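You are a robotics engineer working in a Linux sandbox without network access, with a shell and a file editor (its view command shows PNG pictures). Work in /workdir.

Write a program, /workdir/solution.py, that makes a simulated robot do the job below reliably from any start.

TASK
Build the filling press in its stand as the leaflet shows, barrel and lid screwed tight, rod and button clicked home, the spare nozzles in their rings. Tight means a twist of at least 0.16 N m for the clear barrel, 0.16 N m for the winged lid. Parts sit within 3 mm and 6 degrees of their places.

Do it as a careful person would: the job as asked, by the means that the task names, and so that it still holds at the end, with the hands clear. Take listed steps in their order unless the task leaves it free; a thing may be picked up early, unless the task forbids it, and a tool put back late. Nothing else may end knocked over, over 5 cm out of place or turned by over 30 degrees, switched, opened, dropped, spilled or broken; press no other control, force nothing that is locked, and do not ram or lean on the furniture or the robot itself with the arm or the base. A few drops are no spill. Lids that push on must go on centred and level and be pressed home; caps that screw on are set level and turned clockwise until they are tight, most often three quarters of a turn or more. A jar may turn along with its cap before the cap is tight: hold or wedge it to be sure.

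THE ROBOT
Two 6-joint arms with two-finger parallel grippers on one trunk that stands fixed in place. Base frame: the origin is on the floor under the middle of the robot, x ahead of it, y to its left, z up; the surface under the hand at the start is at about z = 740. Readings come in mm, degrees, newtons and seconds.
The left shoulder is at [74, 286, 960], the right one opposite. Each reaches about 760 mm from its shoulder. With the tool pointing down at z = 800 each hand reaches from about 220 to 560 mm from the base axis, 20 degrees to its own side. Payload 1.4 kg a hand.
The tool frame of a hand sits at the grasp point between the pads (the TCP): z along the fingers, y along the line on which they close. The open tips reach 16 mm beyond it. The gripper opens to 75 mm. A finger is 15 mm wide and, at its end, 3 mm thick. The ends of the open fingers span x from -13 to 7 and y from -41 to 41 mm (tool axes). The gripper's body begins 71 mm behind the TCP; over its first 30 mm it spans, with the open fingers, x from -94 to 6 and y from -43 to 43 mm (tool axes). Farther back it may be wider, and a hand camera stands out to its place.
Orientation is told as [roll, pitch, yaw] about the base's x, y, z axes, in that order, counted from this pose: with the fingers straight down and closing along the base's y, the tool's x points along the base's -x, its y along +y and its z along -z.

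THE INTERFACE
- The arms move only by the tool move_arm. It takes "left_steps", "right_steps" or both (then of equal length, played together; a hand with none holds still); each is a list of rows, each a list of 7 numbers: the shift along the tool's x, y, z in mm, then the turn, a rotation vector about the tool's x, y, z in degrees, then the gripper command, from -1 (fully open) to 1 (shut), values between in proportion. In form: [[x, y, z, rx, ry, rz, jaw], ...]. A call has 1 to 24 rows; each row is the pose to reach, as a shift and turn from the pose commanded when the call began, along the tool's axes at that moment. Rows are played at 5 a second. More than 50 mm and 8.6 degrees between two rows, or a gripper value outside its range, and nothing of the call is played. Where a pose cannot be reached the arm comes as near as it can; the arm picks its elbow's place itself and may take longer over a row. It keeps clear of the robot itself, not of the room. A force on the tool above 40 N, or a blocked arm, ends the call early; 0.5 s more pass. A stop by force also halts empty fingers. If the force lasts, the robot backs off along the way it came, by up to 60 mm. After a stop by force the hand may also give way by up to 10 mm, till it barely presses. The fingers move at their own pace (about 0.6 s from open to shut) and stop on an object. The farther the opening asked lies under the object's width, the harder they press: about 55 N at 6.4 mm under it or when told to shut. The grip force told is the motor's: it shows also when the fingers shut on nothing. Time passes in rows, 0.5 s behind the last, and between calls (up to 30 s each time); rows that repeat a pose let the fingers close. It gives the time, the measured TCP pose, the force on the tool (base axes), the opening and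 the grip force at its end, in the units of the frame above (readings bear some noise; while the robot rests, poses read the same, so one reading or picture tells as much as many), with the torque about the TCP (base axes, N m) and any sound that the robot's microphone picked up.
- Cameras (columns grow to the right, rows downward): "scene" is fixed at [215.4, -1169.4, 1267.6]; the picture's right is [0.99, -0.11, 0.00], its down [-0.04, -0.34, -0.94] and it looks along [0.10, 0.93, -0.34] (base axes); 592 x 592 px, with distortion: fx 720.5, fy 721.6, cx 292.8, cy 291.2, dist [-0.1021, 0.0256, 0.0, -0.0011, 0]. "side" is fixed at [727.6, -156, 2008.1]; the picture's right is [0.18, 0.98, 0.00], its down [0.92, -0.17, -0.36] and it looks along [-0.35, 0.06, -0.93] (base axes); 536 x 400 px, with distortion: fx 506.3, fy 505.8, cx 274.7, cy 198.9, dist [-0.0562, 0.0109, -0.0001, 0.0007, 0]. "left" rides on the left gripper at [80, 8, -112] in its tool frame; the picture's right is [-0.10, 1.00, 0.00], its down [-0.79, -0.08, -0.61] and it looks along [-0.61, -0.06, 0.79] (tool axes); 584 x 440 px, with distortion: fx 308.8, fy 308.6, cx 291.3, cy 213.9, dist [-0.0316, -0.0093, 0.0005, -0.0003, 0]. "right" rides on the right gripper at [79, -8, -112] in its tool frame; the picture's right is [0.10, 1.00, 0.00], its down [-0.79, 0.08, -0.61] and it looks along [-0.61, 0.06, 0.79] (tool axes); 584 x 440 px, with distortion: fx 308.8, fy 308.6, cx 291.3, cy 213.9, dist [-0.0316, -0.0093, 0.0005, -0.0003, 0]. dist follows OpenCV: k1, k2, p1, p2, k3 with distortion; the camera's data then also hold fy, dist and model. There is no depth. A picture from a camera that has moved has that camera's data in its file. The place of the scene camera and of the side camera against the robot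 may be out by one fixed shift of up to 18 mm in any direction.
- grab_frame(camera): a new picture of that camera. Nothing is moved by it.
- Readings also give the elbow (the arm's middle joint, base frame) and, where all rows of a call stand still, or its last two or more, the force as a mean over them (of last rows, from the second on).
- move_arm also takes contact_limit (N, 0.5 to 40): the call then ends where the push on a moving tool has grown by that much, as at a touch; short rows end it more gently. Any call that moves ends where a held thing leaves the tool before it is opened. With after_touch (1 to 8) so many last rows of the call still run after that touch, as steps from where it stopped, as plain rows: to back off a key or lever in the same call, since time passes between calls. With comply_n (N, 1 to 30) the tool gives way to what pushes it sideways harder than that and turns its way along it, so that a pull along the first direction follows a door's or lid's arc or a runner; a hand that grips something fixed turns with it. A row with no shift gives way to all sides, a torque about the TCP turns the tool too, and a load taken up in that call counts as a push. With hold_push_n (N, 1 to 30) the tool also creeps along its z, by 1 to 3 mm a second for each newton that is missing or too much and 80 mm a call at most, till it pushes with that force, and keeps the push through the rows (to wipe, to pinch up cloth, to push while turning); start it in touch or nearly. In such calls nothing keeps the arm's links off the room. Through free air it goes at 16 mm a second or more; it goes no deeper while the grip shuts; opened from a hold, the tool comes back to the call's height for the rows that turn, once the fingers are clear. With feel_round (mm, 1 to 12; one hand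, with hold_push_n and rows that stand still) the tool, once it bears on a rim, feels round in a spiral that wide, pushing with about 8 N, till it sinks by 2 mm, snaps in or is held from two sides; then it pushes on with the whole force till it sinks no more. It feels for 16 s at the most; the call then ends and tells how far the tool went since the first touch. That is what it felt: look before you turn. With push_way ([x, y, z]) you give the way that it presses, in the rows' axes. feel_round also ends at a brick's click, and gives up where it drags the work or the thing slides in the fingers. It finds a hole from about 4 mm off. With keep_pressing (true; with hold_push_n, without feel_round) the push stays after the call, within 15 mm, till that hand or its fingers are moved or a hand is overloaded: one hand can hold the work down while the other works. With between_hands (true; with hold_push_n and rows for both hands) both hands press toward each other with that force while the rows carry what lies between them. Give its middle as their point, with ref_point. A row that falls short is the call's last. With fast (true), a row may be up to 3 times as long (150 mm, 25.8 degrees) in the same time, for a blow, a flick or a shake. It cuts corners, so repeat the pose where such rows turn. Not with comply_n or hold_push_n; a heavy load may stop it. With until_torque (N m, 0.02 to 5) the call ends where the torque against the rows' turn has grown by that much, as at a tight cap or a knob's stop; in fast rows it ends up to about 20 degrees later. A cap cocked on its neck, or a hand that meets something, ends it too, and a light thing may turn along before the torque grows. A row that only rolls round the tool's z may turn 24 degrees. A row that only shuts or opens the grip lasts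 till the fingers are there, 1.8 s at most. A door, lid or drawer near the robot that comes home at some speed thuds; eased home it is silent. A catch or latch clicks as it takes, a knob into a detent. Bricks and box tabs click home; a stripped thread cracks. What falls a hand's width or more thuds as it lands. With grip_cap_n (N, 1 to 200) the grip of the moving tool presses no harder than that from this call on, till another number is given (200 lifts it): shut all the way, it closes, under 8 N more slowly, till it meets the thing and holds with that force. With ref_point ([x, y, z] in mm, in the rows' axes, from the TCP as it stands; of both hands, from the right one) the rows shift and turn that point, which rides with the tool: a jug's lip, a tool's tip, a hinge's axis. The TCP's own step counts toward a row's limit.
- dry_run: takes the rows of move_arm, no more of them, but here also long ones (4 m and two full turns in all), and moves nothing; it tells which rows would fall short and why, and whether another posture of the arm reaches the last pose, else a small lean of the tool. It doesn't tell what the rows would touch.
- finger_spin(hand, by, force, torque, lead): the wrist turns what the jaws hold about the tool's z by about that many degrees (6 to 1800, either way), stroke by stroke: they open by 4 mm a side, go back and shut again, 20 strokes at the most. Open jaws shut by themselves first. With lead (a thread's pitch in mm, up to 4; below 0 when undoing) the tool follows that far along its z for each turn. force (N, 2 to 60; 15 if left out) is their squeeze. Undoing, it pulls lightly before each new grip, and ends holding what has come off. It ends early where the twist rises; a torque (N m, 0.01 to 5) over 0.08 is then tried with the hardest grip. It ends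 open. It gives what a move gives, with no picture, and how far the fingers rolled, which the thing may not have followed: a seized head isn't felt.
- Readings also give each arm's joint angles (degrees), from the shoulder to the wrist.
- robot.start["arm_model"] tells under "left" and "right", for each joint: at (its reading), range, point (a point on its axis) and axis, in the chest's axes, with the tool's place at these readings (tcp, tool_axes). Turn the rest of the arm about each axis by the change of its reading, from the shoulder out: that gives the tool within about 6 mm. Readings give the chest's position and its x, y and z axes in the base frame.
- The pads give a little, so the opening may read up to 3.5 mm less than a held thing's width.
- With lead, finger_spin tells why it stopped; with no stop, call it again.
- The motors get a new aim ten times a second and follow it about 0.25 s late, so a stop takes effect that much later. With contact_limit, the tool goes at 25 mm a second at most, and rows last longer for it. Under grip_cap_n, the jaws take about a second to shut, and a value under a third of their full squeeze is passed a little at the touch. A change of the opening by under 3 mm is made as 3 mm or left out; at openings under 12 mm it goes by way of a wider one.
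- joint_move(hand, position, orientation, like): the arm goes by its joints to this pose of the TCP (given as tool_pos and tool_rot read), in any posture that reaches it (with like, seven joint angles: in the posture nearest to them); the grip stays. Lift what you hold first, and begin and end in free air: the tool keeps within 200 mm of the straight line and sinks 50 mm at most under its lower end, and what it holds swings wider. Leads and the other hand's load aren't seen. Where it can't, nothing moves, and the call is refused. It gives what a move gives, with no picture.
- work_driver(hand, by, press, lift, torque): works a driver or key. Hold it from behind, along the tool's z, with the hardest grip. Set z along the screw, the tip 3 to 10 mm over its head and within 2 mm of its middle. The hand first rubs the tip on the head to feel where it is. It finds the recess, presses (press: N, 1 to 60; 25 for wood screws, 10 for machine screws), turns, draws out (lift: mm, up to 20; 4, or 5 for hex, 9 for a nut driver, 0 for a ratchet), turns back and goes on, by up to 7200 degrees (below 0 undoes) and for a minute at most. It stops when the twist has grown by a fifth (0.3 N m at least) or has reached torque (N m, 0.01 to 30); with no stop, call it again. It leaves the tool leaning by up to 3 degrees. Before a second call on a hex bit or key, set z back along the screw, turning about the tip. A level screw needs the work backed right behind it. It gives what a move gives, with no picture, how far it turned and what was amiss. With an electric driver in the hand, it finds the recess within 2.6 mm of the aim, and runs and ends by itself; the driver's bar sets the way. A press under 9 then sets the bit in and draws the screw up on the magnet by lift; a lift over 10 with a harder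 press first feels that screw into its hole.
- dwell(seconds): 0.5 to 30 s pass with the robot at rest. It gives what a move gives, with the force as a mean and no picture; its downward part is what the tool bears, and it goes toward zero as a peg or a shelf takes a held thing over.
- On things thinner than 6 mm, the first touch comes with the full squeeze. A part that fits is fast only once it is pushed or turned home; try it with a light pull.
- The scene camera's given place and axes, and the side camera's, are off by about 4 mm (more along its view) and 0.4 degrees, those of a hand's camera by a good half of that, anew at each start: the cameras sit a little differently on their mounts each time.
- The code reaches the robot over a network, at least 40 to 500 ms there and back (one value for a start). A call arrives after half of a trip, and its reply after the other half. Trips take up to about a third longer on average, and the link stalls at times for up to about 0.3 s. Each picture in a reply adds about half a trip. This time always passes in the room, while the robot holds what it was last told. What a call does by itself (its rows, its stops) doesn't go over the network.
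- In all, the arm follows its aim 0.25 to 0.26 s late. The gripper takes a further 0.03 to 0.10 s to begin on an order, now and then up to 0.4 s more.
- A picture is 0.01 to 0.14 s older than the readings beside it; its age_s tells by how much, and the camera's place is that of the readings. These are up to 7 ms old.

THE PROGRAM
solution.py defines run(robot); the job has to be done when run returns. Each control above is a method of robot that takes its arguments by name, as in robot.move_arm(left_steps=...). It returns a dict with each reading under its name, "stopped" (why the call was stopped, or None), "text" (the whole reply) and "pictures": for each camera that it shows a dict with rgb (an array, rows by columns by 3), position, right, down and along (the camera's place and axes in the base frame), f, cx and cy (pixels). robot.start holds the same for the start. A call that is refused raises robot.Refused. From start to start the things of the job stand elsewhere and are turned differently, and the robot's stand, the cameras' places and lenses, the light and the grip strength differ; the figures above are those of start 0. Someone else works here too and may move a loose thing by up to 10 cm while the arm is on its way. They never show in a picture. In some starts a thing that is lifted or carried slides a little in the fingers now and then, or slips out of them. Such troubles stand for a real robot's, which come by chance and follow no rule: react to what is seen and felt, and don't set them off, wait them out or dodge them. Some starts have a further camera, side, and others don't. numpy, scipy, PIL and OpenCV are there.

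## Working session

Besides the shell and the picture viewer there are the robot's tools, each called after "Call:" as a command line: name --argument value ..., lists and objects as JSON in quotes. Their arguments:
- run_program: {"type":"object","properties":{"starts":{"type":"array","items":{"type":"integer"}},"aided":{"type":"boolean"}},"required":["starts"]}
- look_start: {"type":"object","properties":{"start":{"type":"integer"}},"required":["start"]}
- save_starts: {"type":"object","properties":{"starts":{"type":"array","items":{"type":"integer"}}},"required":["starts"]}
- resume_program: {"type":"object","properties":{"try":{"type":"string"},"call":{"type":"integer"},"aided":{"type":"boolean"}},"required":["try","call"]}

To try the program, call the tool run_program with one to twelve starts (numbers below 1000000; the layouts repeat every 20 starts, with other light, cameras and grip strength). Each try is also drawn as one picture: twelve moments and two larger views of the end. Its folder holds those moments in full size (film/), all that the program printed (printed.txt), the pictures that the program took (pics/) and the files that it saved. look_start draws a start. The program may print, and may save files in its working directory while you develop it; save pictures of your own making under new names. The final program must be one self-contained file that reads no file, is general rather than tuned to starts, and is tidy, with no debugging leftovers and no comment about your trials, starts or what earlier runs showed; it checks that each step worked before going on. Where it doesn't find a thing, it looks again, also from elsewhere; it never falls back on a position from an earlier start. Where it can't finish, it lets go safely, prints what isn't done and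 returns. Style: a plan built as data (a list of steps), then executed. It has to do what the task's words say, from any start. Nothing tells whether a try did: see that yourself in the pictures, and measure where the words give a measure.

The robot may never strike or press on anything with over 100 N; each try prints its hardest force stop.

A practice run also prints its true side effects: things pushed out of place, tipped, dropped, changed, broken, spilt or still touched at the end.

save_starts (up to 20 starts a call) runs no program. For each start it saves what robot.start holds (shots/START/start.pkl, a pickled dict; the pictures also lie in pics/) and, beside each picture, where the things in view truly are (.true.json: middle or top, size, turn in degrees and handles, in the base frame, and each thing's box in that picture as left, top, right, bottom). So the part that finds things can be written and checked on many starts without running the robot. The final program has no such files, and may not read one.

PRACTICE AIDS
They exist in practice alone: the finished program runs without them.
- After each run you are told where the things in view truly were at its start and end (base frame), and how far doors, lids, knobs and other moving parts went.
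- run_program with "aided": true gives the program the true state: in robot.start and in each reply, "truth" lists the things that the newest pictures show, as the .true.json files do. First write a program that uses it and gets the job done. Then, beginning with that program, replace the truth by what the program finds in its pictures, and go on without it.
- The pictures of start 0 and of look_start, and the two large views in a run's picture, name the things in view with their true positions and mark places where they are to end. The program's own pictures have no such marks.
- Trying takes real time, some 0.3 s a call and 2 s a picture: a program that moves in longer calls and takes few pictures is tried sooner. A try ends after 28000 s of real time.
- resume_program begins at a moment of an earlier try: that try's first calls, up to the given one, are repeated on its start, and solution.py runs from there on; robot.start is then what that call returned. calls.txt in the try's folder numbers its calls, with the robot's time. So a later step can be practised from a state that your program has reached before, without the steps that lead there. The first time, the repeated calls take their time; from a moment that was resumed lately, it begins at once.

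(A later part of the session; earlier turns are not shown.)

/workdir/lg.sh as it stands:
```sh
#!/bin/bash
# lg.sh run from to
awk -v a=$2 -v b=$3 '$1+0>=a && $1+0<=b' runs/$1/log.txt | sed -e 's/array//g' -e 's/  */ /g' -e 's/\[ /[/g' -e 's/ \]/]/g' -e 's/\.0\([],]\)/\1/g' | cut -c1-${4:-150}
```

```bash
cd /workdir && python3 final.py; cp -r src bak/src_062; cat src/i_scene.py
```

```text
unbound set()
unused ['_', '__call__', '__mul__', 'click_home', 'run', 'screw_tight', 'set_in', 'try_thread', 'turn_over']
 unused in outline {'eye'}
2369 lines; long: [(575, 144), (1223, 142), (1747, 143), (1937, 143)]
# ---------------------------------------------------------------- looking at the table

# Poses of the left hand for looking over the table (x, y, z, heading, tilt, roll); the right hand's are their mirror images.
SURVEY = [(310, 240, 990, 0, 0, 0), (400, 240, 980, -10, 12, 0), (470, 210, 960, -10, 30, 20), (400, 290, 950, -45, 30, 0),
          (280, 320, 980, -85, 0, 0), (280, 120, 980, -100, 10, 0), (320, 50, 970, 0, 8, 0), (420, 40, 960, -10, 20, -30),
          (470, 20, 960, -5, 40, 25), (370, 60, 1000, 25, 28, 0), (280, 140, 970, 60, 5, 0), (360, 200, 1080, -15, 45, -35)]
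TABLE_MIDDLE = np.array([400, 35, TABLE])
GOOD_MATCH, FAINT_MATCH = 0.55, 0.38  # a faint match counts only where other views bear it out
# How the press stands, in the stand's frame, when one side of its ring has climbed onto the pocket's rim.
LEANS = [Pose().turned_about(np.array([POCKET_X, 0, POCKET_FLOOR]), rotation(axis * 8.5)).shifted(Z * 4 + np.cross(Z, axis) * 2)
         for axis in (turn_z(angle)[:, 0] for angle in range(0, 360, 15))]


class Scene:
    """The arms, and what their cameras have shown of the things on the table."""

    def __init__(self, robot):
        self.robot, self.things, self.calibration = robot, kit(), Calibration(robot.start)
        self.arms = {side: Arm(robot, side, self.calibration) for side in SIDES}
        self.space = Space(self.things, self.arms)
        self.stand, self.overview, self.brightness = self.things["stand"], [], 0.0
        self.seated, self.brought = {}, {}  # in the stand's frame: the parts that are in their holes, and that were let go there
        self.lean = None                    # and how the press is moved if it leans

    def park(self, arm):
        if not arm.parked:
            arm.play(route(arm, PARKED[arm.side], self.space.obstacles(arm)), pace=45)

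    def make_way(self, arm):
        for other in self.arms.values():
            if other is not arm:
                self.park(other)

    def travel(self, arm, tool):
        self.make_way(arm)
        arm.play(route(arm, arm.reading_for(tool), self.space.obstacles(arm)))

    def look_at_close(self, arm, tool):
        """A picture from the pose in which fine work is to begin."""
        self.travel(arm, tool)
        arm.take_aim()
        return arm.look()

    def look_from(self, places):
        """A picture from each pair of side and tool pose that is in reach and clear of the things."""
        views = []
        for side, tool in places:
            arm = self.arms[side]
            tools = stack([tool.shifted(Z * up) for up in (0, 30, 60)])
            fine = clearance(tools, hand_balls(OPEN, arm.load), self.space.obstacles(arm)) > 30
            fine &= arm.reaches(tool)
            if fine.any():
                arm.opening = arm.opening if arm.load else OPEN
                self.travel(arm, tool.shifted(Z * 30 * fine.argmax()))
                views.append(arm.look())
        return views

    def survey(self):
        """Photographs the table, works out where the arms truly are and finds all the things."""
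        for arm in self.arms.values():
            arm.aim = PARKED[arm.side]
            arm.take_aim()
        views = self.overview = self.look_from([
            (side, Pose([x, TABLE_MIDDLE[1] + s * y, z], tool_axes(s * heading, tilt) @ turn_z(s * roll)))
            for side, s in SIDES.items() for x, y, z, heading, tilt, roll in SURVEY])
        log("survey", len(views), survey=views)
        points = self.calibration.adjust_to_pictures(views)
        points = views[0].camera.inverse(points)
        self.brightness = table_brightness(TABLE_MIDDLE, 120, views)
        marks, things = {}, list(self.things.values())
        for group, lifts in ((things[:4], range(-6, 3)), (things[4:], (-1, 0, 1))):
            marks.update(self.find_landmarks(group, views, lifts))
            self.calibration.adjust_to_landmarks()
            self.calibration.update(views)
            for thing, mark in marks.items():
                thing.pose = mark.pose
            self.space.leaflets = leaning_sheets(views[0].camera(points))
        for thing in things:
            if not thing.pose:
                self.locate(thing, TABLE_MIDDLE)
        self.space.note_table()
        for view in views:
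            view.forget_picture()

    def find_landmarks(self, things, views, lifts):
        edge_map, marks = EdgeMap(views), {}
        for thing in things:
            seen = self.find(thing, views, edge_map, lifts, 0.65)
            if seen and thing.shape is not ROD:
                marks[thing] = self.calibration.add_landmark(thing.shape, thing.pose, seen, best_views(seen.pos, views))
        return marks

    def blockers(self, thing, pose):
        """The things that may hide parts of this one; what has been fitted is looked at through the barrel."""
        own = (thing, *self.seated) if thing is self.stand else (thing,)
        others = [t for t in self.things.values() if t.pose and t not in own and not (t.shape.clear and thing in self.brought)]
        return [(t.shape, t.pose) for t in others if length(t.pose.pos - pose.pos) < 260]

    def outer_shape(self, thing, without=None):
        """The stand is seen together with the parts that are in it."""
        if thing is not self.stand:
            return thing.shape
        return Group([(STAND, Pose())] + [(t.shape, self.place(t)) for t in self.seated if t.pose and t is not without])

    def place(self, thing):
        """Where a seated part is in the stand's frame."""
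        seat = self.seated[thing]
        return self.lean * seat if self.lean and seat.pos[0] == POCKET_X else seat

    def on_free_table(self, thing, poses):
        """Those of the poses at which no other thing is known to be."""
        others = [t for t in self.things.values() if t.pose and t is not thing and t not in self.seated]
        taken = self.space.leaflets + [hull for t in others for hull in self.space.room(t)]
        return [pose for pose in poses if all(hull.distance(pose(thing.shape.centre) * [1, 1, 0] + Z * TABLE) > 3 for hull in taken)]

    def poses_by_edges(self, thing, edge_map, lifts):
        count = 4 if thing.shape.radius > 80 else 25
        poses = [pose for lean in thing.leans for pose in edge_map.candidates(thing.shape, rest_poses(thing, lean), count, lifts)]
        return self.on_free_table(thing, poses)

    def poses_by_colour(self, thing, views):
        spots = self.on_free_table(thing, [Pose(spot - thing.shape.centre) for spot in coloured_spots(thing.colour, views)])
        return [best_rest_pose(thing, lean, spot(thing.shape.centre), views) for spot in spots[:3] for lean in thing.leans]

    def perches(self, thing):
        """Poses off the table in which the thing may be: the rod in the block, and any part about its seat."""
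        feet, block = [], self.things["block"].pose
        if thing.shape is ROD and block:
            feet += [block * Pose(ROD_HOLE * [end, 1, 1]) for end in (1, -1)]
        if thing in self.brought:
            feet += [self.stand.pose * self.brought[thing].shifted(Z * up) for up in (0, 6, 12)]
        leans = [np.eye(3)] + [rotation(turn_z(a)[:, 0] * 6) for a in range(0, 360, 45)]
        return [foot * Pose(Z * 14, lean) * Pose(-Z * 14) for foot in feet for lean in leans]

    def agreement(self, thing, pose, views, lean_leeway):
        """How well the views show the thing at about this pose, and the pose that fits them best."""
        shape, near, blockers = self.outer_shape(thing), best_views(pose(thing.shape.centre), views, 8), self.blockers(thing, pose)
        over_floor = not thing.colour and table_brightness(pose(shape.centre), 35, near) < 0.33 * self.brightness
        if len(near) < 2 or over_floor or not has_colour(thing, pose, near, blockers):
            return 0.0, pose
        leeway = (4, 4, 3, lean_leeway, lean_leeway, 4)
        fit = fit_shape(shape, pose, near, leeway, blockers=blockers)
        if thing.colour and fit.match < 0.7:  # it may have caught on the wrong edges
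            shifts = np.concatenate([grid(9, 1.5) + Z * up for up in range(-4, 5, 2)])
            scores = sum(shift_scores(shape, fit.pose, view, shifts, blockers, most=60) for view in near)
            again = fit_shape(shape, fit.pose.shifted(shifts[scores.argmax()]), near, leeway, blockers=blockers)
            fit = again if again.match > fit.match else fit
        if fit.match < 0.4:
            return fit.match, fit.pose
        singles = [fit_shape(shape, fit.pose, [view], (1, 1, 1, 0.2, 0.2, 1), blockers=blockers, reach=3) for view in near]
        return sum(f.match * f.count for f in singles) / max(sum(f.count for f in singles), 1), fit.pose

    def rate(self, thing, pose, views, lifts=None):
        """How likely the thing is to rest at about this pose, the pose that it seems to have, and the one that it then has.

        Without lifts, the layers of the edge map at which the table may seem to be, the pose is not on the table.
        """
        match, seen = self.agreement(thing, pose, views, 0.3 if lifts else 3)
        middle, pose = seen(thing.shape.centre), settled(thing, seen) if lifts else seen
        if lifts:
            lift = middle[2] - pose(thing.shape.centre)[2]
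            match -= 0.04 * max(min(lifts) * EdgeMap.LAYER - lift - 2, lift - max(lifts) * EdgeMap.LAYER - 2, 0)
            match -= 0.04 * (abs(angle_between(seen.axis, Z) - thing.leans[0]) > 5) + 0.15 * (thing.shape is ROD)
        if self.space.known_table:
            match -= max(self.space.known_table.distance(middle * [1, 1, 0] + Z * 600), 0) / 1500
        return match + 0.08 * thing.shape.clear, seen, pose

    def find(self, thing, views, edge_map, lifts, least):
        """Notes where the thing rests, if the views show it well enough, and gives the pose that it seems to have in them."""
        trials = [(least, None, None)] + [self.rate(thing, pose, views) for pose in self.perches(thing)]
        trials += [self.rate(thing, pose, views, lifts) for pose in self.poses_by_edges(thing, edge_map, lifts)]
        n_ = len(trials) #DEV
        if thing.colour and thing.shape.radius < 80 and all(match < 0.8 for match, _, _ in trials):
            trials += [self.rate(thing, pose, views, lifts) for pose in self.poses_by_colour(thing, views)]
        _, seen, pose = max(trials, key=lambda trial: trial[0])
        if seen:
            thing.note_found(pose)
        log("  find", thing.name, *[np.sort([t[0] for t in part])[::-1][:3] for part in (trials[1:n_], trials[n_:]) if part], seen and (thing.pose(thing.shape.centre), round(angle_between(seen.axis, Z))), SPY.tr(thing.name), seen and 'lift %.0f' % (seen(thing.shape.centre) - thing.pose(thing.shape.centre))[2])
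        return seen

    def locate(self, thing, point):
        """Looks for a thing that is not where it was: first round that point, then over the whole table."""
        for chosen, least in ((best_views(point * [1, 1, 0] + Z * TABLE, self.overview, 6), 0.68), (self.overview, 0.52)):
            views = self.look_from([(v.side, self.calibration.tool(v.side, v.q)) for v in self.overview if v in chosen])
            log("  locate", thing.name, len(views), survey=views)
            if self.find(thing, views, EdgeMap(views), (-1, 0, 1), least):
                self.space.note_table()
                return
        raise Trouble(f"the {thing.name} is nowhere to be seen")

    # ------------------------------------------------------------ measuring from close by

    def measure(self, thing, view, least, without=None, turn=6):
        """The pose of a thing at rest as this view shows it, or None if it isn't about where it was."""
        shape, middle = self.outer_shape(thing, without), thing.pose(thing.shape.centre)
        blockers = self.blockers(thing, thing.pose) + ([(without.shape, without.pose)] if without else [])

        def search(pose, leeway, most_turn):
            step = 200 / thing.shape.radius
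            turns = np.arange(-(most_turn // step), most_turn // step + 1) * step
            poses = [pose.turned_about(middle, turn_z(angle)) for angle in turns]
            return search_shape(shape, poses, view, (*leeway, 0.2, 0.2, 3), blockers=blockers)

        fit = search(thing.pose, (3, 3, 1.8), turn)
        first = fit #DEV
        if fit.match < 0.7:
            wider = search(search(thing.pose, (6, 6, 4), turn + 12).pose, (3, 3, 1.8), 0)
            fit = wider if wider.match > fit.match + 0.04 else fit
        log("  measure", thing.name, round(fit.match, 2), fit.count, thing.pose.step_to(fit.pose), round(first.match, 2), view=view, items=[(shape, fit.pose)])
        if fit.match < least or fit.count < 40:
            return None
        thing.pose = thing.pose.moved(thing.pose.step_to(fit.pose) * [1, 1, 0, 0, 0, 1])
        return fit.pose

    def shows_stand(self, view):
        return len(shown_edges(STAND, self.stand.pose, view)) > 250

    def glance_at_stand(self, view):
        """A view of the stand from the nearest pose that shows it well; the hand then goes back to where it was."""
        arm, trial = self.arms[view.side], copy.copy(view)
        aim, tool, obstacles = arm.aim, arm.tool, self.space.obstacles(arm)
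        ahead = np.cross(tool.rot[:, 1], Z)
        for dip, back in sorted(itertools.product((0, 10, 20, 30), (0, 40, 80, 120, 160)), key=lambda pair: pair[0] + pair[1] / 4):
            pose = tool.moved(np.r_[Z * 15 - ahead * back, tool.rot[:, 1] * dip])
            trial.move_to(pose * self.calibration.mount(arm.side))
            if (arm.reaches(pose) and len(shown_edges(STAND, self.stand.pose, trial)) > 400
                    and clearance(stack([pose]), hand_balls(arm.width, arm.load), obstacles)[0] > 12):
                self.travel(arm, pose)
                view = arm.look()
                arm.play(route(arm, aim, obstacles))
                log("  glance", dip, back)
                break
        return view

    def press_moved(self, view, moves, without=None):
        """How the press is moved in the stand's frame, if the view shows it better after one of these moves than in its pocket."""
        press = Group([(t.shape, seat) for t, seat in self.seated.items() if seat.pos[0] == POCKET_X and t is not without])
        rest = Group([(STAND, Pose())] + [(t.shape, seat) for t, seat in self.seated.items() if seat.pos[0] != POCKET_X])
        stand = search_shape(rest, [self.stand.pose], view, (3, 3, 1.8, 0.2, 0.2, 3), blockers=self.blockers(self.stand, self.stand.pose)).pose
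        stayed, moved = (search_shape(press, [stand * move for move in choice], view, (1, 1, 1, 0.7, 0.7, 0.5), blockers=[(STAND, stand)])
                         for choice in ([Pose()], moves))
        log("  moved?", round(stayed.match, 2), stayed.count, round(moved.match, 2), moved.count, view=view, items=[(press, moved.pose)]) if moved.match > stayed.match - 0.03 else None
        return stand.inverse * moved.pose if moved.match > max(0.55, stayed.match + 0.05) else None

    def measure_stand(self, view, without=None, may_lean=False):
        """The stand's pose as this view shows it. Where that shows too little, a second view tells how far off it is."""
        whole = view if self.shows_stand(view) else self.glance_at_stand(view)
        self.lean = self.press_moved(whole, LEANS, without) if self.things["barrel"] in self.seated else None
        if self.lean and not may_lean:
            raise Trouble("the press leans in its pocket")
        pose = self.measure(self.stand, whole, FAINT_MATCH if self.stand.confirmed else 0.5, without, turn=0)
        self.stand.confirmed = False
        if not pose:
            self.locate(self.stand, self.stand.pose.pos)
        for thing, seat in self.seated.items():
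            thing.pose = thing.pose and self.stand.pose * seat
        if not pose:
            raise Trouble("the stand was not seen where it had been")
        if whole is view:
            return pose
        shape = self.outer_shape(self.stand, without)
        sight = turn_onto(Z, pose([POCKET_X, 0, 120]) - view.camera.pos)
        fit = search_shape(shape, [pose], view, (1.2, 1.2, 0.1, 0.01, 0.01, 0.01), sight, self.blockers(self.stand, pose))
        log("  refined", round(fit.match, 2), fit.count, pose.step_to(fit.pose)[:3], view=view, items=[(shape, fit.pose)])
        return fit.pose if fit.match > 0.65 and fit.count > 80 else pose

    def measure_load(self, arm, view):
        """Finds the part between the fingers, where it may have slid or turned."""
        load, tool = arm.load, arm.tool
        if not arm.holding:
            raise Trouble(f"the {load.thing.name} is not in the fingers as it should be")
        if load.hold.loose:
            return
        shape, gripped, leeway = load.thing.shape, tool * load.gripped, (1.5, 1, 1.5, 0.5, 2, 1)
        fit = first = search_shape(shape, [gripped], view, leeway, tool.rot)
        slid = search_shape(shape, [gripped.shifted(-Z * far) for far in range(0, 16, 3)], view, (0.6, *leeway[1:]), tool.rot)
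        log("   slid?", round(slid.match, 2), round(first.match, 2), gripped.step_to(slid.pose)) if length(slid.pose.pos - first.pose.pos) > 2 else None
        if slid.match > fit.match + 0.05:
            fit = slid
        if fit.match < 0.68:
            turned = [gripped.turned_about(tool(GRIP_POINT), rotation(tool.rot[:, 1] * turn)) for turn in range(-30, 31, 3)]
            wider = search_shape(shape, turned, view, (5, 1, 5, 1, 3, 1.5), tool.rot)
            log("   wider", round(wider.match, 2), round(fit.match, 2), load.pose.step_to(tool.inverse * wider.pose))
            fit = wider if wider.match > max(fit.match + 0.12, 0.6) else fit
        log("  in hand", round(fit.match, 2), fit.count, load.gripped.step_to(tool.inverse * fit.pose), view=view, items=[(shape, fit.pose)])
        if fit.match > 0.4:
            load.pose = tool.inverse * fit.pose
            load.gripped = load.gripped if fit is first else load.pose
```

```bash
cd /workdir && cat src/h_find.py src/d_parts.py
```

```text
# ---------------------------------------------------------------- finding things on the table

COLOUR_LEEWAY = 0.11


class EdgeMap:
    """The edges of several views, laid on level planes over the table. A level edge shows sharply on the plane at its height."""
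    CORNER, CELL, CELLS = np.array([140.0, -440.0, TABLE]), 2.0, (360, 480)
    LOWEST, LAYER, LAYERS = -18.0, 3.0, 45
    COARSE = 8

    def __init__(self, views):
        rows, columns = (np.arange(n // self.COARSE) * self.COARSE + (self.COARSE - 1) / 2 for n in self.CELLS)
        plane = self.CORNER + self.CELL * (rows[:, None, None] * X + columns[:, None] * Y)
        images = [self.level_edges(view) for view in views]
        self.spectra = np.zeros((self.LAYERS, *self.CELLS), np.complex64)
        for k in range(self.LAYERS):
            total = np.zeros((*self.CELLS, 3), np.float32)
            for view, image in zip(views, images):
                nearness = np.clip((620 - np.linalg.norm(plane - view.camera.pos, axis=2)) / 200, 0, 1)
                coarse = np.dstack([view.project(plane + Z * (self.LOWEST + k * self.LAYER)), nearness]).astype(np.float32)
                fine = cv2.resize(coarse, self.CELLS[::-1])
                total += cv2.remap(image, np.ascontiguousarray(fine[..., :2]), None, cv2.INTER_LINEAR) * fine[..., 2:]
            self.spectra[k] = fft2((total[..., 0] + 1j * total[..., 1]) / (total[..., 2] + 0.5))

    @staticmethod
    def level_edges(view):
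        """For each pixel the twofold heading that its edge would have if it were level, and whether the pixel counts."""
        lines = cv2.GaussianBlur(view.lines, (0, 0), 0.8)
        strength, angle = np.hypot(lines[..., 0], lines[..., 1]), np.arctan2(lines[..., 1], lines[..., 0]) / 2
        x, y = np.meshgrid(*((np.arange(n) - c) / f for n, c, f in zip(view.size, view.middle, view.focal)))
        normals = np.dstack([np.cos(angle), np.sin(angle), -x * np.cos(angle) - y * np.sin(angle)]) @ view.camera.rot.T
        heading = 2 * np.arctan2(normals[..., 1], normals[..., 0])
        image = np.dstack([strength * np.cos(heading), strength * np.sin(heading), np.ones_like(x)])
        return (image * view.uncovered()[..., None]).astype(np.float32)

    def scores(self, shape, pose, lifts):
        """How well the shape's upper edges fit when it is moved to each cell, and lifted by each number of layers."""
        edges = shape.visible_edges(pose, Z * 5000)
        points, ways = pose(edges[:, :3]), edges[:, 3:] @ pose.rot.T
        level = abs(ways[:, 2]) < 0.6
        points, marks = points[level], -np.exp(2j * np.arctan2(ways[level, 1], ways[level, 0])) / level.sum()
        layers = np.round((points[:, 2] - TABLE - self.LOWEST) / self.LAYER).astype(int)
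        cells = np.round(points[:, :2] / self.CELL).astype(int)
        total = np.zeros((len(lifts), *self.CELLS), np.complex64)
        for layer in np.unique(layers[layers + max(lifts) < self.LAYERS]):
            pattern = np.zeros(self.CELLS, np.complex64)
            np.add.at(pattern, tuple(cells[layers == layer].T), marks[layers == layer])
            total += self.spectra[layer + np.array(lifts)] * fft2(pattern).conj()
        return ifft2(total).real

    def candidates(self, shape, poses, count, lifts):
        """The best places for a shape that rests in one of the poses, which are given over the origin."""
        best, which = np.full(self.CELLS, -1, np.float32), np.zeros(self.CELLS, int)
        for k, pose in enumerate(poses):
            for j, scores in enumerate(self.scores(shape, pose, lifts)):
                which[scores > best] = k * len(lifts) + j
                best = np.maximum(best, scores)
        peaks = np.argwhere(best == cv2.dilate(best, np.ones((11, 11))))
        found = []
        for cell in peaks[np.argsort(-best[tuple(peaks.T)])[:count]]:
            k, j = divmod(which[tuple(cell)], len(lifts))
            found.append(poses[k].shifted([*(self.CORNER[:2] + cell * self.CELL), lifts[j] * self.LAYER]))
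        return found


def rest_poses(thing, lean):
    period = 360 if lean % 180 else thing.period
    count = max(1, round(period * thing.shape.radius / 280))
    return [resting(thing.shape, yaw, lean) for yaw in np.arange(count) * period / count]


def best_views(point, views, count=10):
    """The nearest of the views in which the hand leaves the point in sight."""
    def shown(view):
        return view.shows(view.project(point), 10) and not any(
            shape.hides(pose.inverse(point[None]), pose.inverse(view.camera.pos))[0] for shape, pose in view.blockers)
    return sorted(filter(shown, views), key=lambda view: length(view.camera.pos - point))[:count]


def colour_shares(tones):
    return (tones + 1) / (tones + 1).sum(-1, keepdims=True)


def has_colour(thing, pose, views, blockers=()):
    if not thing.colour:
        return True
    seen = []
    for view in views:
        edges = shown_edges(thing.shape, pose, view, blockers)
        if len(edges) >= 8:
            mask = np.zeros(view.rgb.shape[:2], np.uint8)
            cv2.fillConvexPoly(mask, cv2.convexHull(view.project(pose(edges[:, :3])).astype(np.int32)), 1)
            seen.append(np.median(colour_shares(view.tone[mask > 0]), 0))
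    return bool(seen) and length(np.median(seen, 0) - thing.colour) < COLOUR_LEEWAY


def coloured_spots(colour, views):
    """Points just over the table that the views agree to show in this colour, the clearest first."""
    rows, columns = (np.arange(0, n * EdgeMap.CELL, 4) for n in EdgeMap.CELLS)
    points = EdgeMap.CORNER + rows[:, None, None] * X + columns[:, None] * Y + Z * 10
    votes, count = np.zeros((2, *points.shape[:2]))
    for view in views:
        pixels = view.project(points)
        shown = view.shows(pixels) & (view.sample(view.uncovered(), pixels) > 0)
        votes += shown & (np.linalg.norm(colour_shares(view.sample(view.tone, pixels)) - colour, axis=2) < COLOUR_LEEWAY)
        count += shown
    near, around = (cv2.GaussianBlur(votes / (count + 1), (0, 0), cells) for cells in (2.5, 10))
    merit = near - around
    peaks = (merit == cv2.dilate(merit, np.ones((9, 9)))) & (merit > 0.1)
    return points[peaks][np.argsort(-merit[peaks])]


def best_rest_pose(thing, lean, point, views):
    """The pose with this lean, resting near the point, whose edges line up best with those of the views."""
    poses = [pose.shifted(point * [1, 1, 0]) for pose in rest_poses(thing, lean)]
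    shifts, near = grid(14, 2), best_views(point, views, 4)
    scores = np.array([sum((shift_scores(thing.shape, pose, view, shifts, most=80) for view in near), 0 * shifts[:, 0]) for pose in poses])
    best, shift = np.unravel_index(scores.argmax(), scores.shape)
    return poses[best].shifted(shifts[shift])


def table_brightness(point, radius, views):
    """How bright the plane of the table mostly is round the point."""
    values = []
    for view in views:
        pixels = view.project(grid(radius, radius / 5) + [*point[:2], TABLE])
        columns, rows = pixels[view.shows(pixels)].astype(int).T
        values += list(view.tone[rows, columns].mean(1)[view.uncovered()[rows, columns] > 0])
    return np.median(values) if values else np.nan


def leaning_sheets(points):
    """The room behind each leaflet that the points show."""
    high, sheets = points[points[:, 2] > TABLE + 60], []
    groups = connected_components(distance_matrix(high, high) < 70)[1] if len(high) else []
    for group in np.nonzero(np.bincount(groups) >= 20)[0]:
        x, y, z = high[groups == group].T
        rows, weight = np.c_[np.ones(len(x)), y, z], np.ones(len(x))
        for _ in range(6):
            plane = np.linalg.lstsq(rows * weight[:, None], x * weight, rcond=None)[0]
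            weight = 1 / np.hypot(1, (rows @ plane - x) / 3)
        sheets.append(Hull([(plane @ [1, side, height] + depth, side, height) for depth in (-5, 250)
                            for side in (y.min() - 30, y.max() + 30) for height in (TABLE - 60, z.max() + 40)]))
    return sheets


# ---------------------------------------------------------------- the gripper

def finger_shape(sign):
    """One finger, a little oversize, with its pad at y = 0."""
    sections = [(15.5, -5.5, 0, 3.5), (-8, -22, 0, 7.5), (-55, -55, 2.5, 25), (-72, -60, 2.5, 25)]
    corners = [[(x, sign * y, z) for x in (far, 8) for y in (inner, outer)] for z, far, inner, outer in sections]
    return Shape([Hull(a + b) for a, b in zip(corners, corners[1:])])


FINGERS = {sign: finger_shape(sign) for sign in (-1, 1)}
PALM = Shape([box((-94, 9), (-48, 48), (-100, -58))])


def gripper_shapes(tool, width):
    return [(PALM, tool)] + [(FINGERS[sign], tool * Pose(Y * sign * width / 2)) for sign in FINGERS]


# ---------------------------------------------------------------- the kit; each shape stands on z = 0

POCKET_X, POCKET_FLOOR, RING_XS = -51.0, 44.0, {"green nozzle": 8.0, "pink nozzle": 50.0}
STAND = Shape(
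    [box((-89.7, 89.7), (-44.7, 44.7), (3, 17)), box((POCKET_X - 34, POCKET_X + 34), (-34, 34), (16, POCKET_FLOOR)),
     prism(hexagon(58.5, POCKET_X), 43, 50), box((-15, 73), (-20, 20), (16, POCKET_FLOOR)), box((-5, 5), (-5, 5), (0, 4))],
    [prism(hexagon(51.2, POCKET_X), POCKET_FLOOR, 50.01), cylinder(13.8, 17, POCKET_FLOOR + 0.01, POCKET_X),
     *[cylinder(10.2, 17, POCKET_FLOOR + 0.01, x) for x in RING_XS.values()]],
    [circle_points(17.9, POCKET_FLOOR, x) for x in RING_XS.values()])
ROD_HOLE = np.array([66.0, 0, 4])
BLOCK = Shape([box((-88, 88), (-25, 25), (0, 4)), box((-88, 88), (-20, 20), (3, 32))],
              [cylinder(7.3, 4, 32.01, ROD_HOLE[0]), *[cylinder(10, 4, 32.01, x) for x in (-66, -22, 22)]])
NOZZLE = Shape([Lathe([(0, 0), (4, 0), (10.2, 24), (13.3, 24), (13.3, 38), (8.4, 38), (8.4, 24), (0, 24)])])
RING = Shape([prism(hexagon(50), 0, 15)], [cylinder(21, 3, 15.01), cylinder(10.3, -0.01, 3.01)])
BARREL = Shape([Tube(20.15, 17.3, 100)], clear=True)
PISTON = Shape([Lathe([(0, 0), (15.7, 0), (16.65, 1), (16.65, 10.3), (15.2, 11.5), (9, 11.5), (9, 22.7), (6.2, 22.7), (6.2, 11.5), (0, 11.5)])])
ROD = Shape([Lathe([(0, 0), (3.9, 0), (3.9, 10), (5.93, 10), (5.93, 98), (3.9, 98), (3.9, 108), (0, 108)])])
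LID = Shape([Lathe([(21, 0), (24.4, 0), (24.4, 15), (11, 15), (11, 23), (6.7, 23), (6.7, 12), (21, 12)]),
             *[prism([(s * x, y) for x, w in ((22, 8), (40.5, 8), (44, 6.5), (45.5, 3)) for y in (-w, w)], 9.5, 15) for s in (-1, 1)]])
BUTTON = Shape([Lathe([(0, 0), (8.5, 0), (8.5, 14), (16.75, 14), (16.75, 23), (9, 24.5), (0, 25)])])


@dataclass(frozen=True)
class Hold:
    """A place on a part where the fingers can close."""
    width: float
    fingertips: float                        # the height on the part down to which they reach
    spins: tuple = tuple(range(0, 360, 15))  # the headings on the part along which the hand may lie
    effort: float = 0.0
    from_below: bool = False                 # whether the hand comes from the part's lower end
    rise: float = 0.0                        # the least way up that gets the fingers clear of the part
    play: float = 20.0                       # how much wider than the part the fingers open at most
    loose: bool = False                      # whether the part may turn as the fingers close


@dataclass(eq=False)
class Thing:
    name: str
    shape: Shape
    colour: tuple             # its shares of red, green and blue; none if it is clear or mirrors
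    leans: tuple = (0,)       # the leans of its axis at which it can rest on the table, the usual one first
    period: int = 0           # the least turn about its axis after which it looks the same; 0 if it is round
    holds: tuple = ()
    force: float = 25.0       # of the grip
    stands_well: bool = True
    lies_well: bool = False
    pose: Pose = None         # None while it is held or not found
    top_known: bool = True    # whether the pose has the right one of two like ends for its top
    mixed_up: bool = False    # whether track of its like ends has ever been lost
    confirmed: bool = False   # whether it has just been found again where it was

    @property
    def lying_lean(self):
        return next(lean for lean in self.leans if lean % 180)

    def note_found(self, pose):
        """The barrel's ends look alike, and so do the rod's: which is which stays known only if it is found as it was left."""
        middle, former = self.shape.centre, self.pose
        self.confirmed = bool(former) and length((former(middle) - pose(middle))[:2]) < 15 and abs(former.axis @ pose.axis) > 0.9
        if self.shape is BARREL or self.shape is ROD and pose.axis[2] < 0.9:
            self.top_known &= self.confirmed
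            self.mixed_up |= not self.confirmed
            if self.top_known and former.axis @ pose.axis < 0:
                pose = end_for_end(self.shape, pose)
        self.pose = pose


def kit():
    wood, orange, grey = (0.43, 0.36, 0.21), (0.57, 0.29, 0.14), (0.35, 0.36, 0.29)
    nozzles = {"green": (0.24, 0.52, 0.24), "pink": (0.47, 0.26, 0.27), "yellow": (0.49, 0.42, 0.09)}
    lid_holds = (*[Hold(48.8, 3.5, (spin, spin + 180)) for spin in range(-30, 31, 15)],
                 *[Hold(22, 16.5, (spin, spin + 180), effort=4) for spin in range(0, 180, 15)])
    ring_holds = (Hold(50, 7.5, tuple(range(30, 360, 60))), Hold(57.5, 7.5, (0, 180), effort=6))
    barrel_middle = Hold(40.8, 50, effort=0.3, rise=60)
    barrel_holds = (Hold(40.8, 70), barrel_middle, Hold(40.8, 30, from_below=True), replace(barrel_middle, from_below=True))
    nozzle_holds = (Hold(26.6, 26.5), Hold(26.6, 34.5, from_below=True))
    things = [Thing("stand", STAND, wood, period=360),
              Thing("block", BLOCK, wood, period=180),
              Thing("ring", RING, orange, (0, 180, 90), 60, ring_holds, 35),
              Thing("lid", LID, orange, (0, 180), 180, lid_holds, 200),
              Thing("button", BUTTON, orange, (0, 180, 59), 0, (Hold(33.5, 12),), 200),
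              Thing("piston", PISTON, grey, (0, 180, 123), 0, (Hold(18, 14, play=11),)),
              Thing("barrel", BARREL, (), (90, 0), 0, barrel_holds, 35, lies_well=True),
              *[Thing(f"{name} nozzle", NOZZLE, colour, (0, 69, 180), 0, nozzle_holds, stands_well=False, lies_well=True)
                for name, colour in nozzles.items()],
              Thing("rod", ROD, (), (90, 0), 0, (Hold(12, 80),), 200, stands_well=False, lies_well=True)]
    return {thing.name: thing for thing in things}
```

```bash
cd /workdir && ls runs | tail -20; ./lg.sh 061_start74 850 1032 | tail -60
```

```text
058_start84
059_start104
059_start40
059_start41
059_start43
059_start46
059_start47
059_start48
060_start60
060_start61
060_start63
060_start66
060_start69
060_start71
061_start62
061_start67
061_start70
061_start72
061_start74
061_start78
899 locate rod 22
899 find rod [0.59 0.43 0.39] (([360.33, -18.5 , 746.05]), 90) ([376, -15, 746], [739, 753], 16, 90) lift -3
899 take rod right tilt 90 80 False [374.33 -70.65 746.05] ('relay', ([260.12, -151.91, 746.05]), np.False_)
903 measure rod 0.88 150 [0.84 1.51 -5.15 -0.03 -0.01 0.54] 0.88
910 off 0 [-0.17 0.32 5.82 0.02 0.07 -0.02] [0.46 0.18 -3.21] [-0.03 1.07 0.65 -1.14 0.16 -0.09]
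910 TROUBLE the fingers did not get round the rod
915 take rod left tilt -75 80 False [375.17 -69.14 746.05] ('relay', ([260.12, -151.91, 746.05]), np.False_)
920 measure rod 0.81 200 [2.77 -6.53 -0.5 0.03 0.01 -0.19] 0.81
920 take rod left tilt -75 80 False [377.94 -75.67 746.05] ('relay', ([260.12, -151.91, 746.05]), np.False_)
924 measure rod 0.73 200 [-1.07 -0.67 -0.49 -0.01 -0. -0.03] 0.73
931 grip [1.49 -1.53 2.95] [1.59 -1.43 3.34] 10.6
934 in hand 0.77 123 [0.06 0. -0.56 -0. 0.23 -0.03]
938 in hand 0.84 122 [0.42 -0.03 -0.73 -0. 0.39 -0.04]
940 put down [-1.53 2.92 2.59 0.58 0.24 0.07]
942 take rod right tilt 60 80 False [258.63 -148.89 746.05] to goal
947 measure rod 0.88 184 [0.8 1.66 -2.17 -0.04 0.01 0.33] 0.88
953 off 0 [-0.79 -0.87 7.2 -0.38 0.34 -0.01] [-0.31 -0.76 -2.91] [0. 1.14 0.39 -1.51 0.13 0.05]
953 TROUBLE the fingers did not get round the rod
958 take rod right tilt 90 80 False [259.44 -147.22 746.05] ('relay', ([227.32, -25.35, 746.05]), np.False_)
962 measure rod 0.62 177 [3.77 1.08 -0.87 -0.03 0.01 -0.57] 0.62
969 grip [-1.59 -1.73 2.56] [-2.37 -1.74 2.85] 10.8
972 in hand 0.82 144 [-0.19 1.12 -0.74 -0. 0.13 0.25]
976 in hand 0.81 147 [-0.1 0.88 -1.04 -0. 0.33 -0.02]
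978 put down [-0.14 -1.73 -0.94 -0.26 0.15 0.14]
980 take rod left tilt 60 80 False [227.25 -27.33 746.05] to goal
985 measure rod 0.96 186 [-0.65 -3.23 -0.52 -0.01 0.02 -0.05] 0.96
992 off 0 [-0.28 -0. 5.88 0.03 0.35 0.17] [-0.23 -0.34 -2.49] [0.05 1.08 0.48 -1.24 0.32 -0.16]
992 TROUBLE the fingers did not get round the rod
999 >> every row is in reach
999 take rod right tilt 90 80 False [226.6 -30.55 746.05] ('relay', ([237.49, -61.16, 746.05]), np.False_)
1003 measure rod 0.86 178 [0.94 2.58 -1.41 -0.01 0.03 0.08] 0.86
1010 grip [-1.35 -1.02 2.82] [-1.84 -0.72 3.23] 10.8
1013 in hand 0.77 149 [-0.39 0.66 -0.16 0. -0.45 -0.31]
1017 in hand 0.79 146 [-0.49 1.12 0.94 -0. -1.13 0.12]
1019 put down [-2.08 -2.12 -1.01 -0.48 0.49 0.1]
1021 take rod right tilt 60 80 False [235.19 -63.48 746.05] to goal
1025 measure rod 0.83 184 [-2. -0.8 -1.15 -0.01 -0.01 0.29] 0.83
1032 off 0 [-0.33 0.48 5.7 0.21 0.23 -0.08] [-0.3 0.42 -2.93] [0.01 1.3 0.29 -1.23 0.47 0.04]
1032 TROUBLE the fingers did not get round the rod
1032 Traceback (most recent call last):
```

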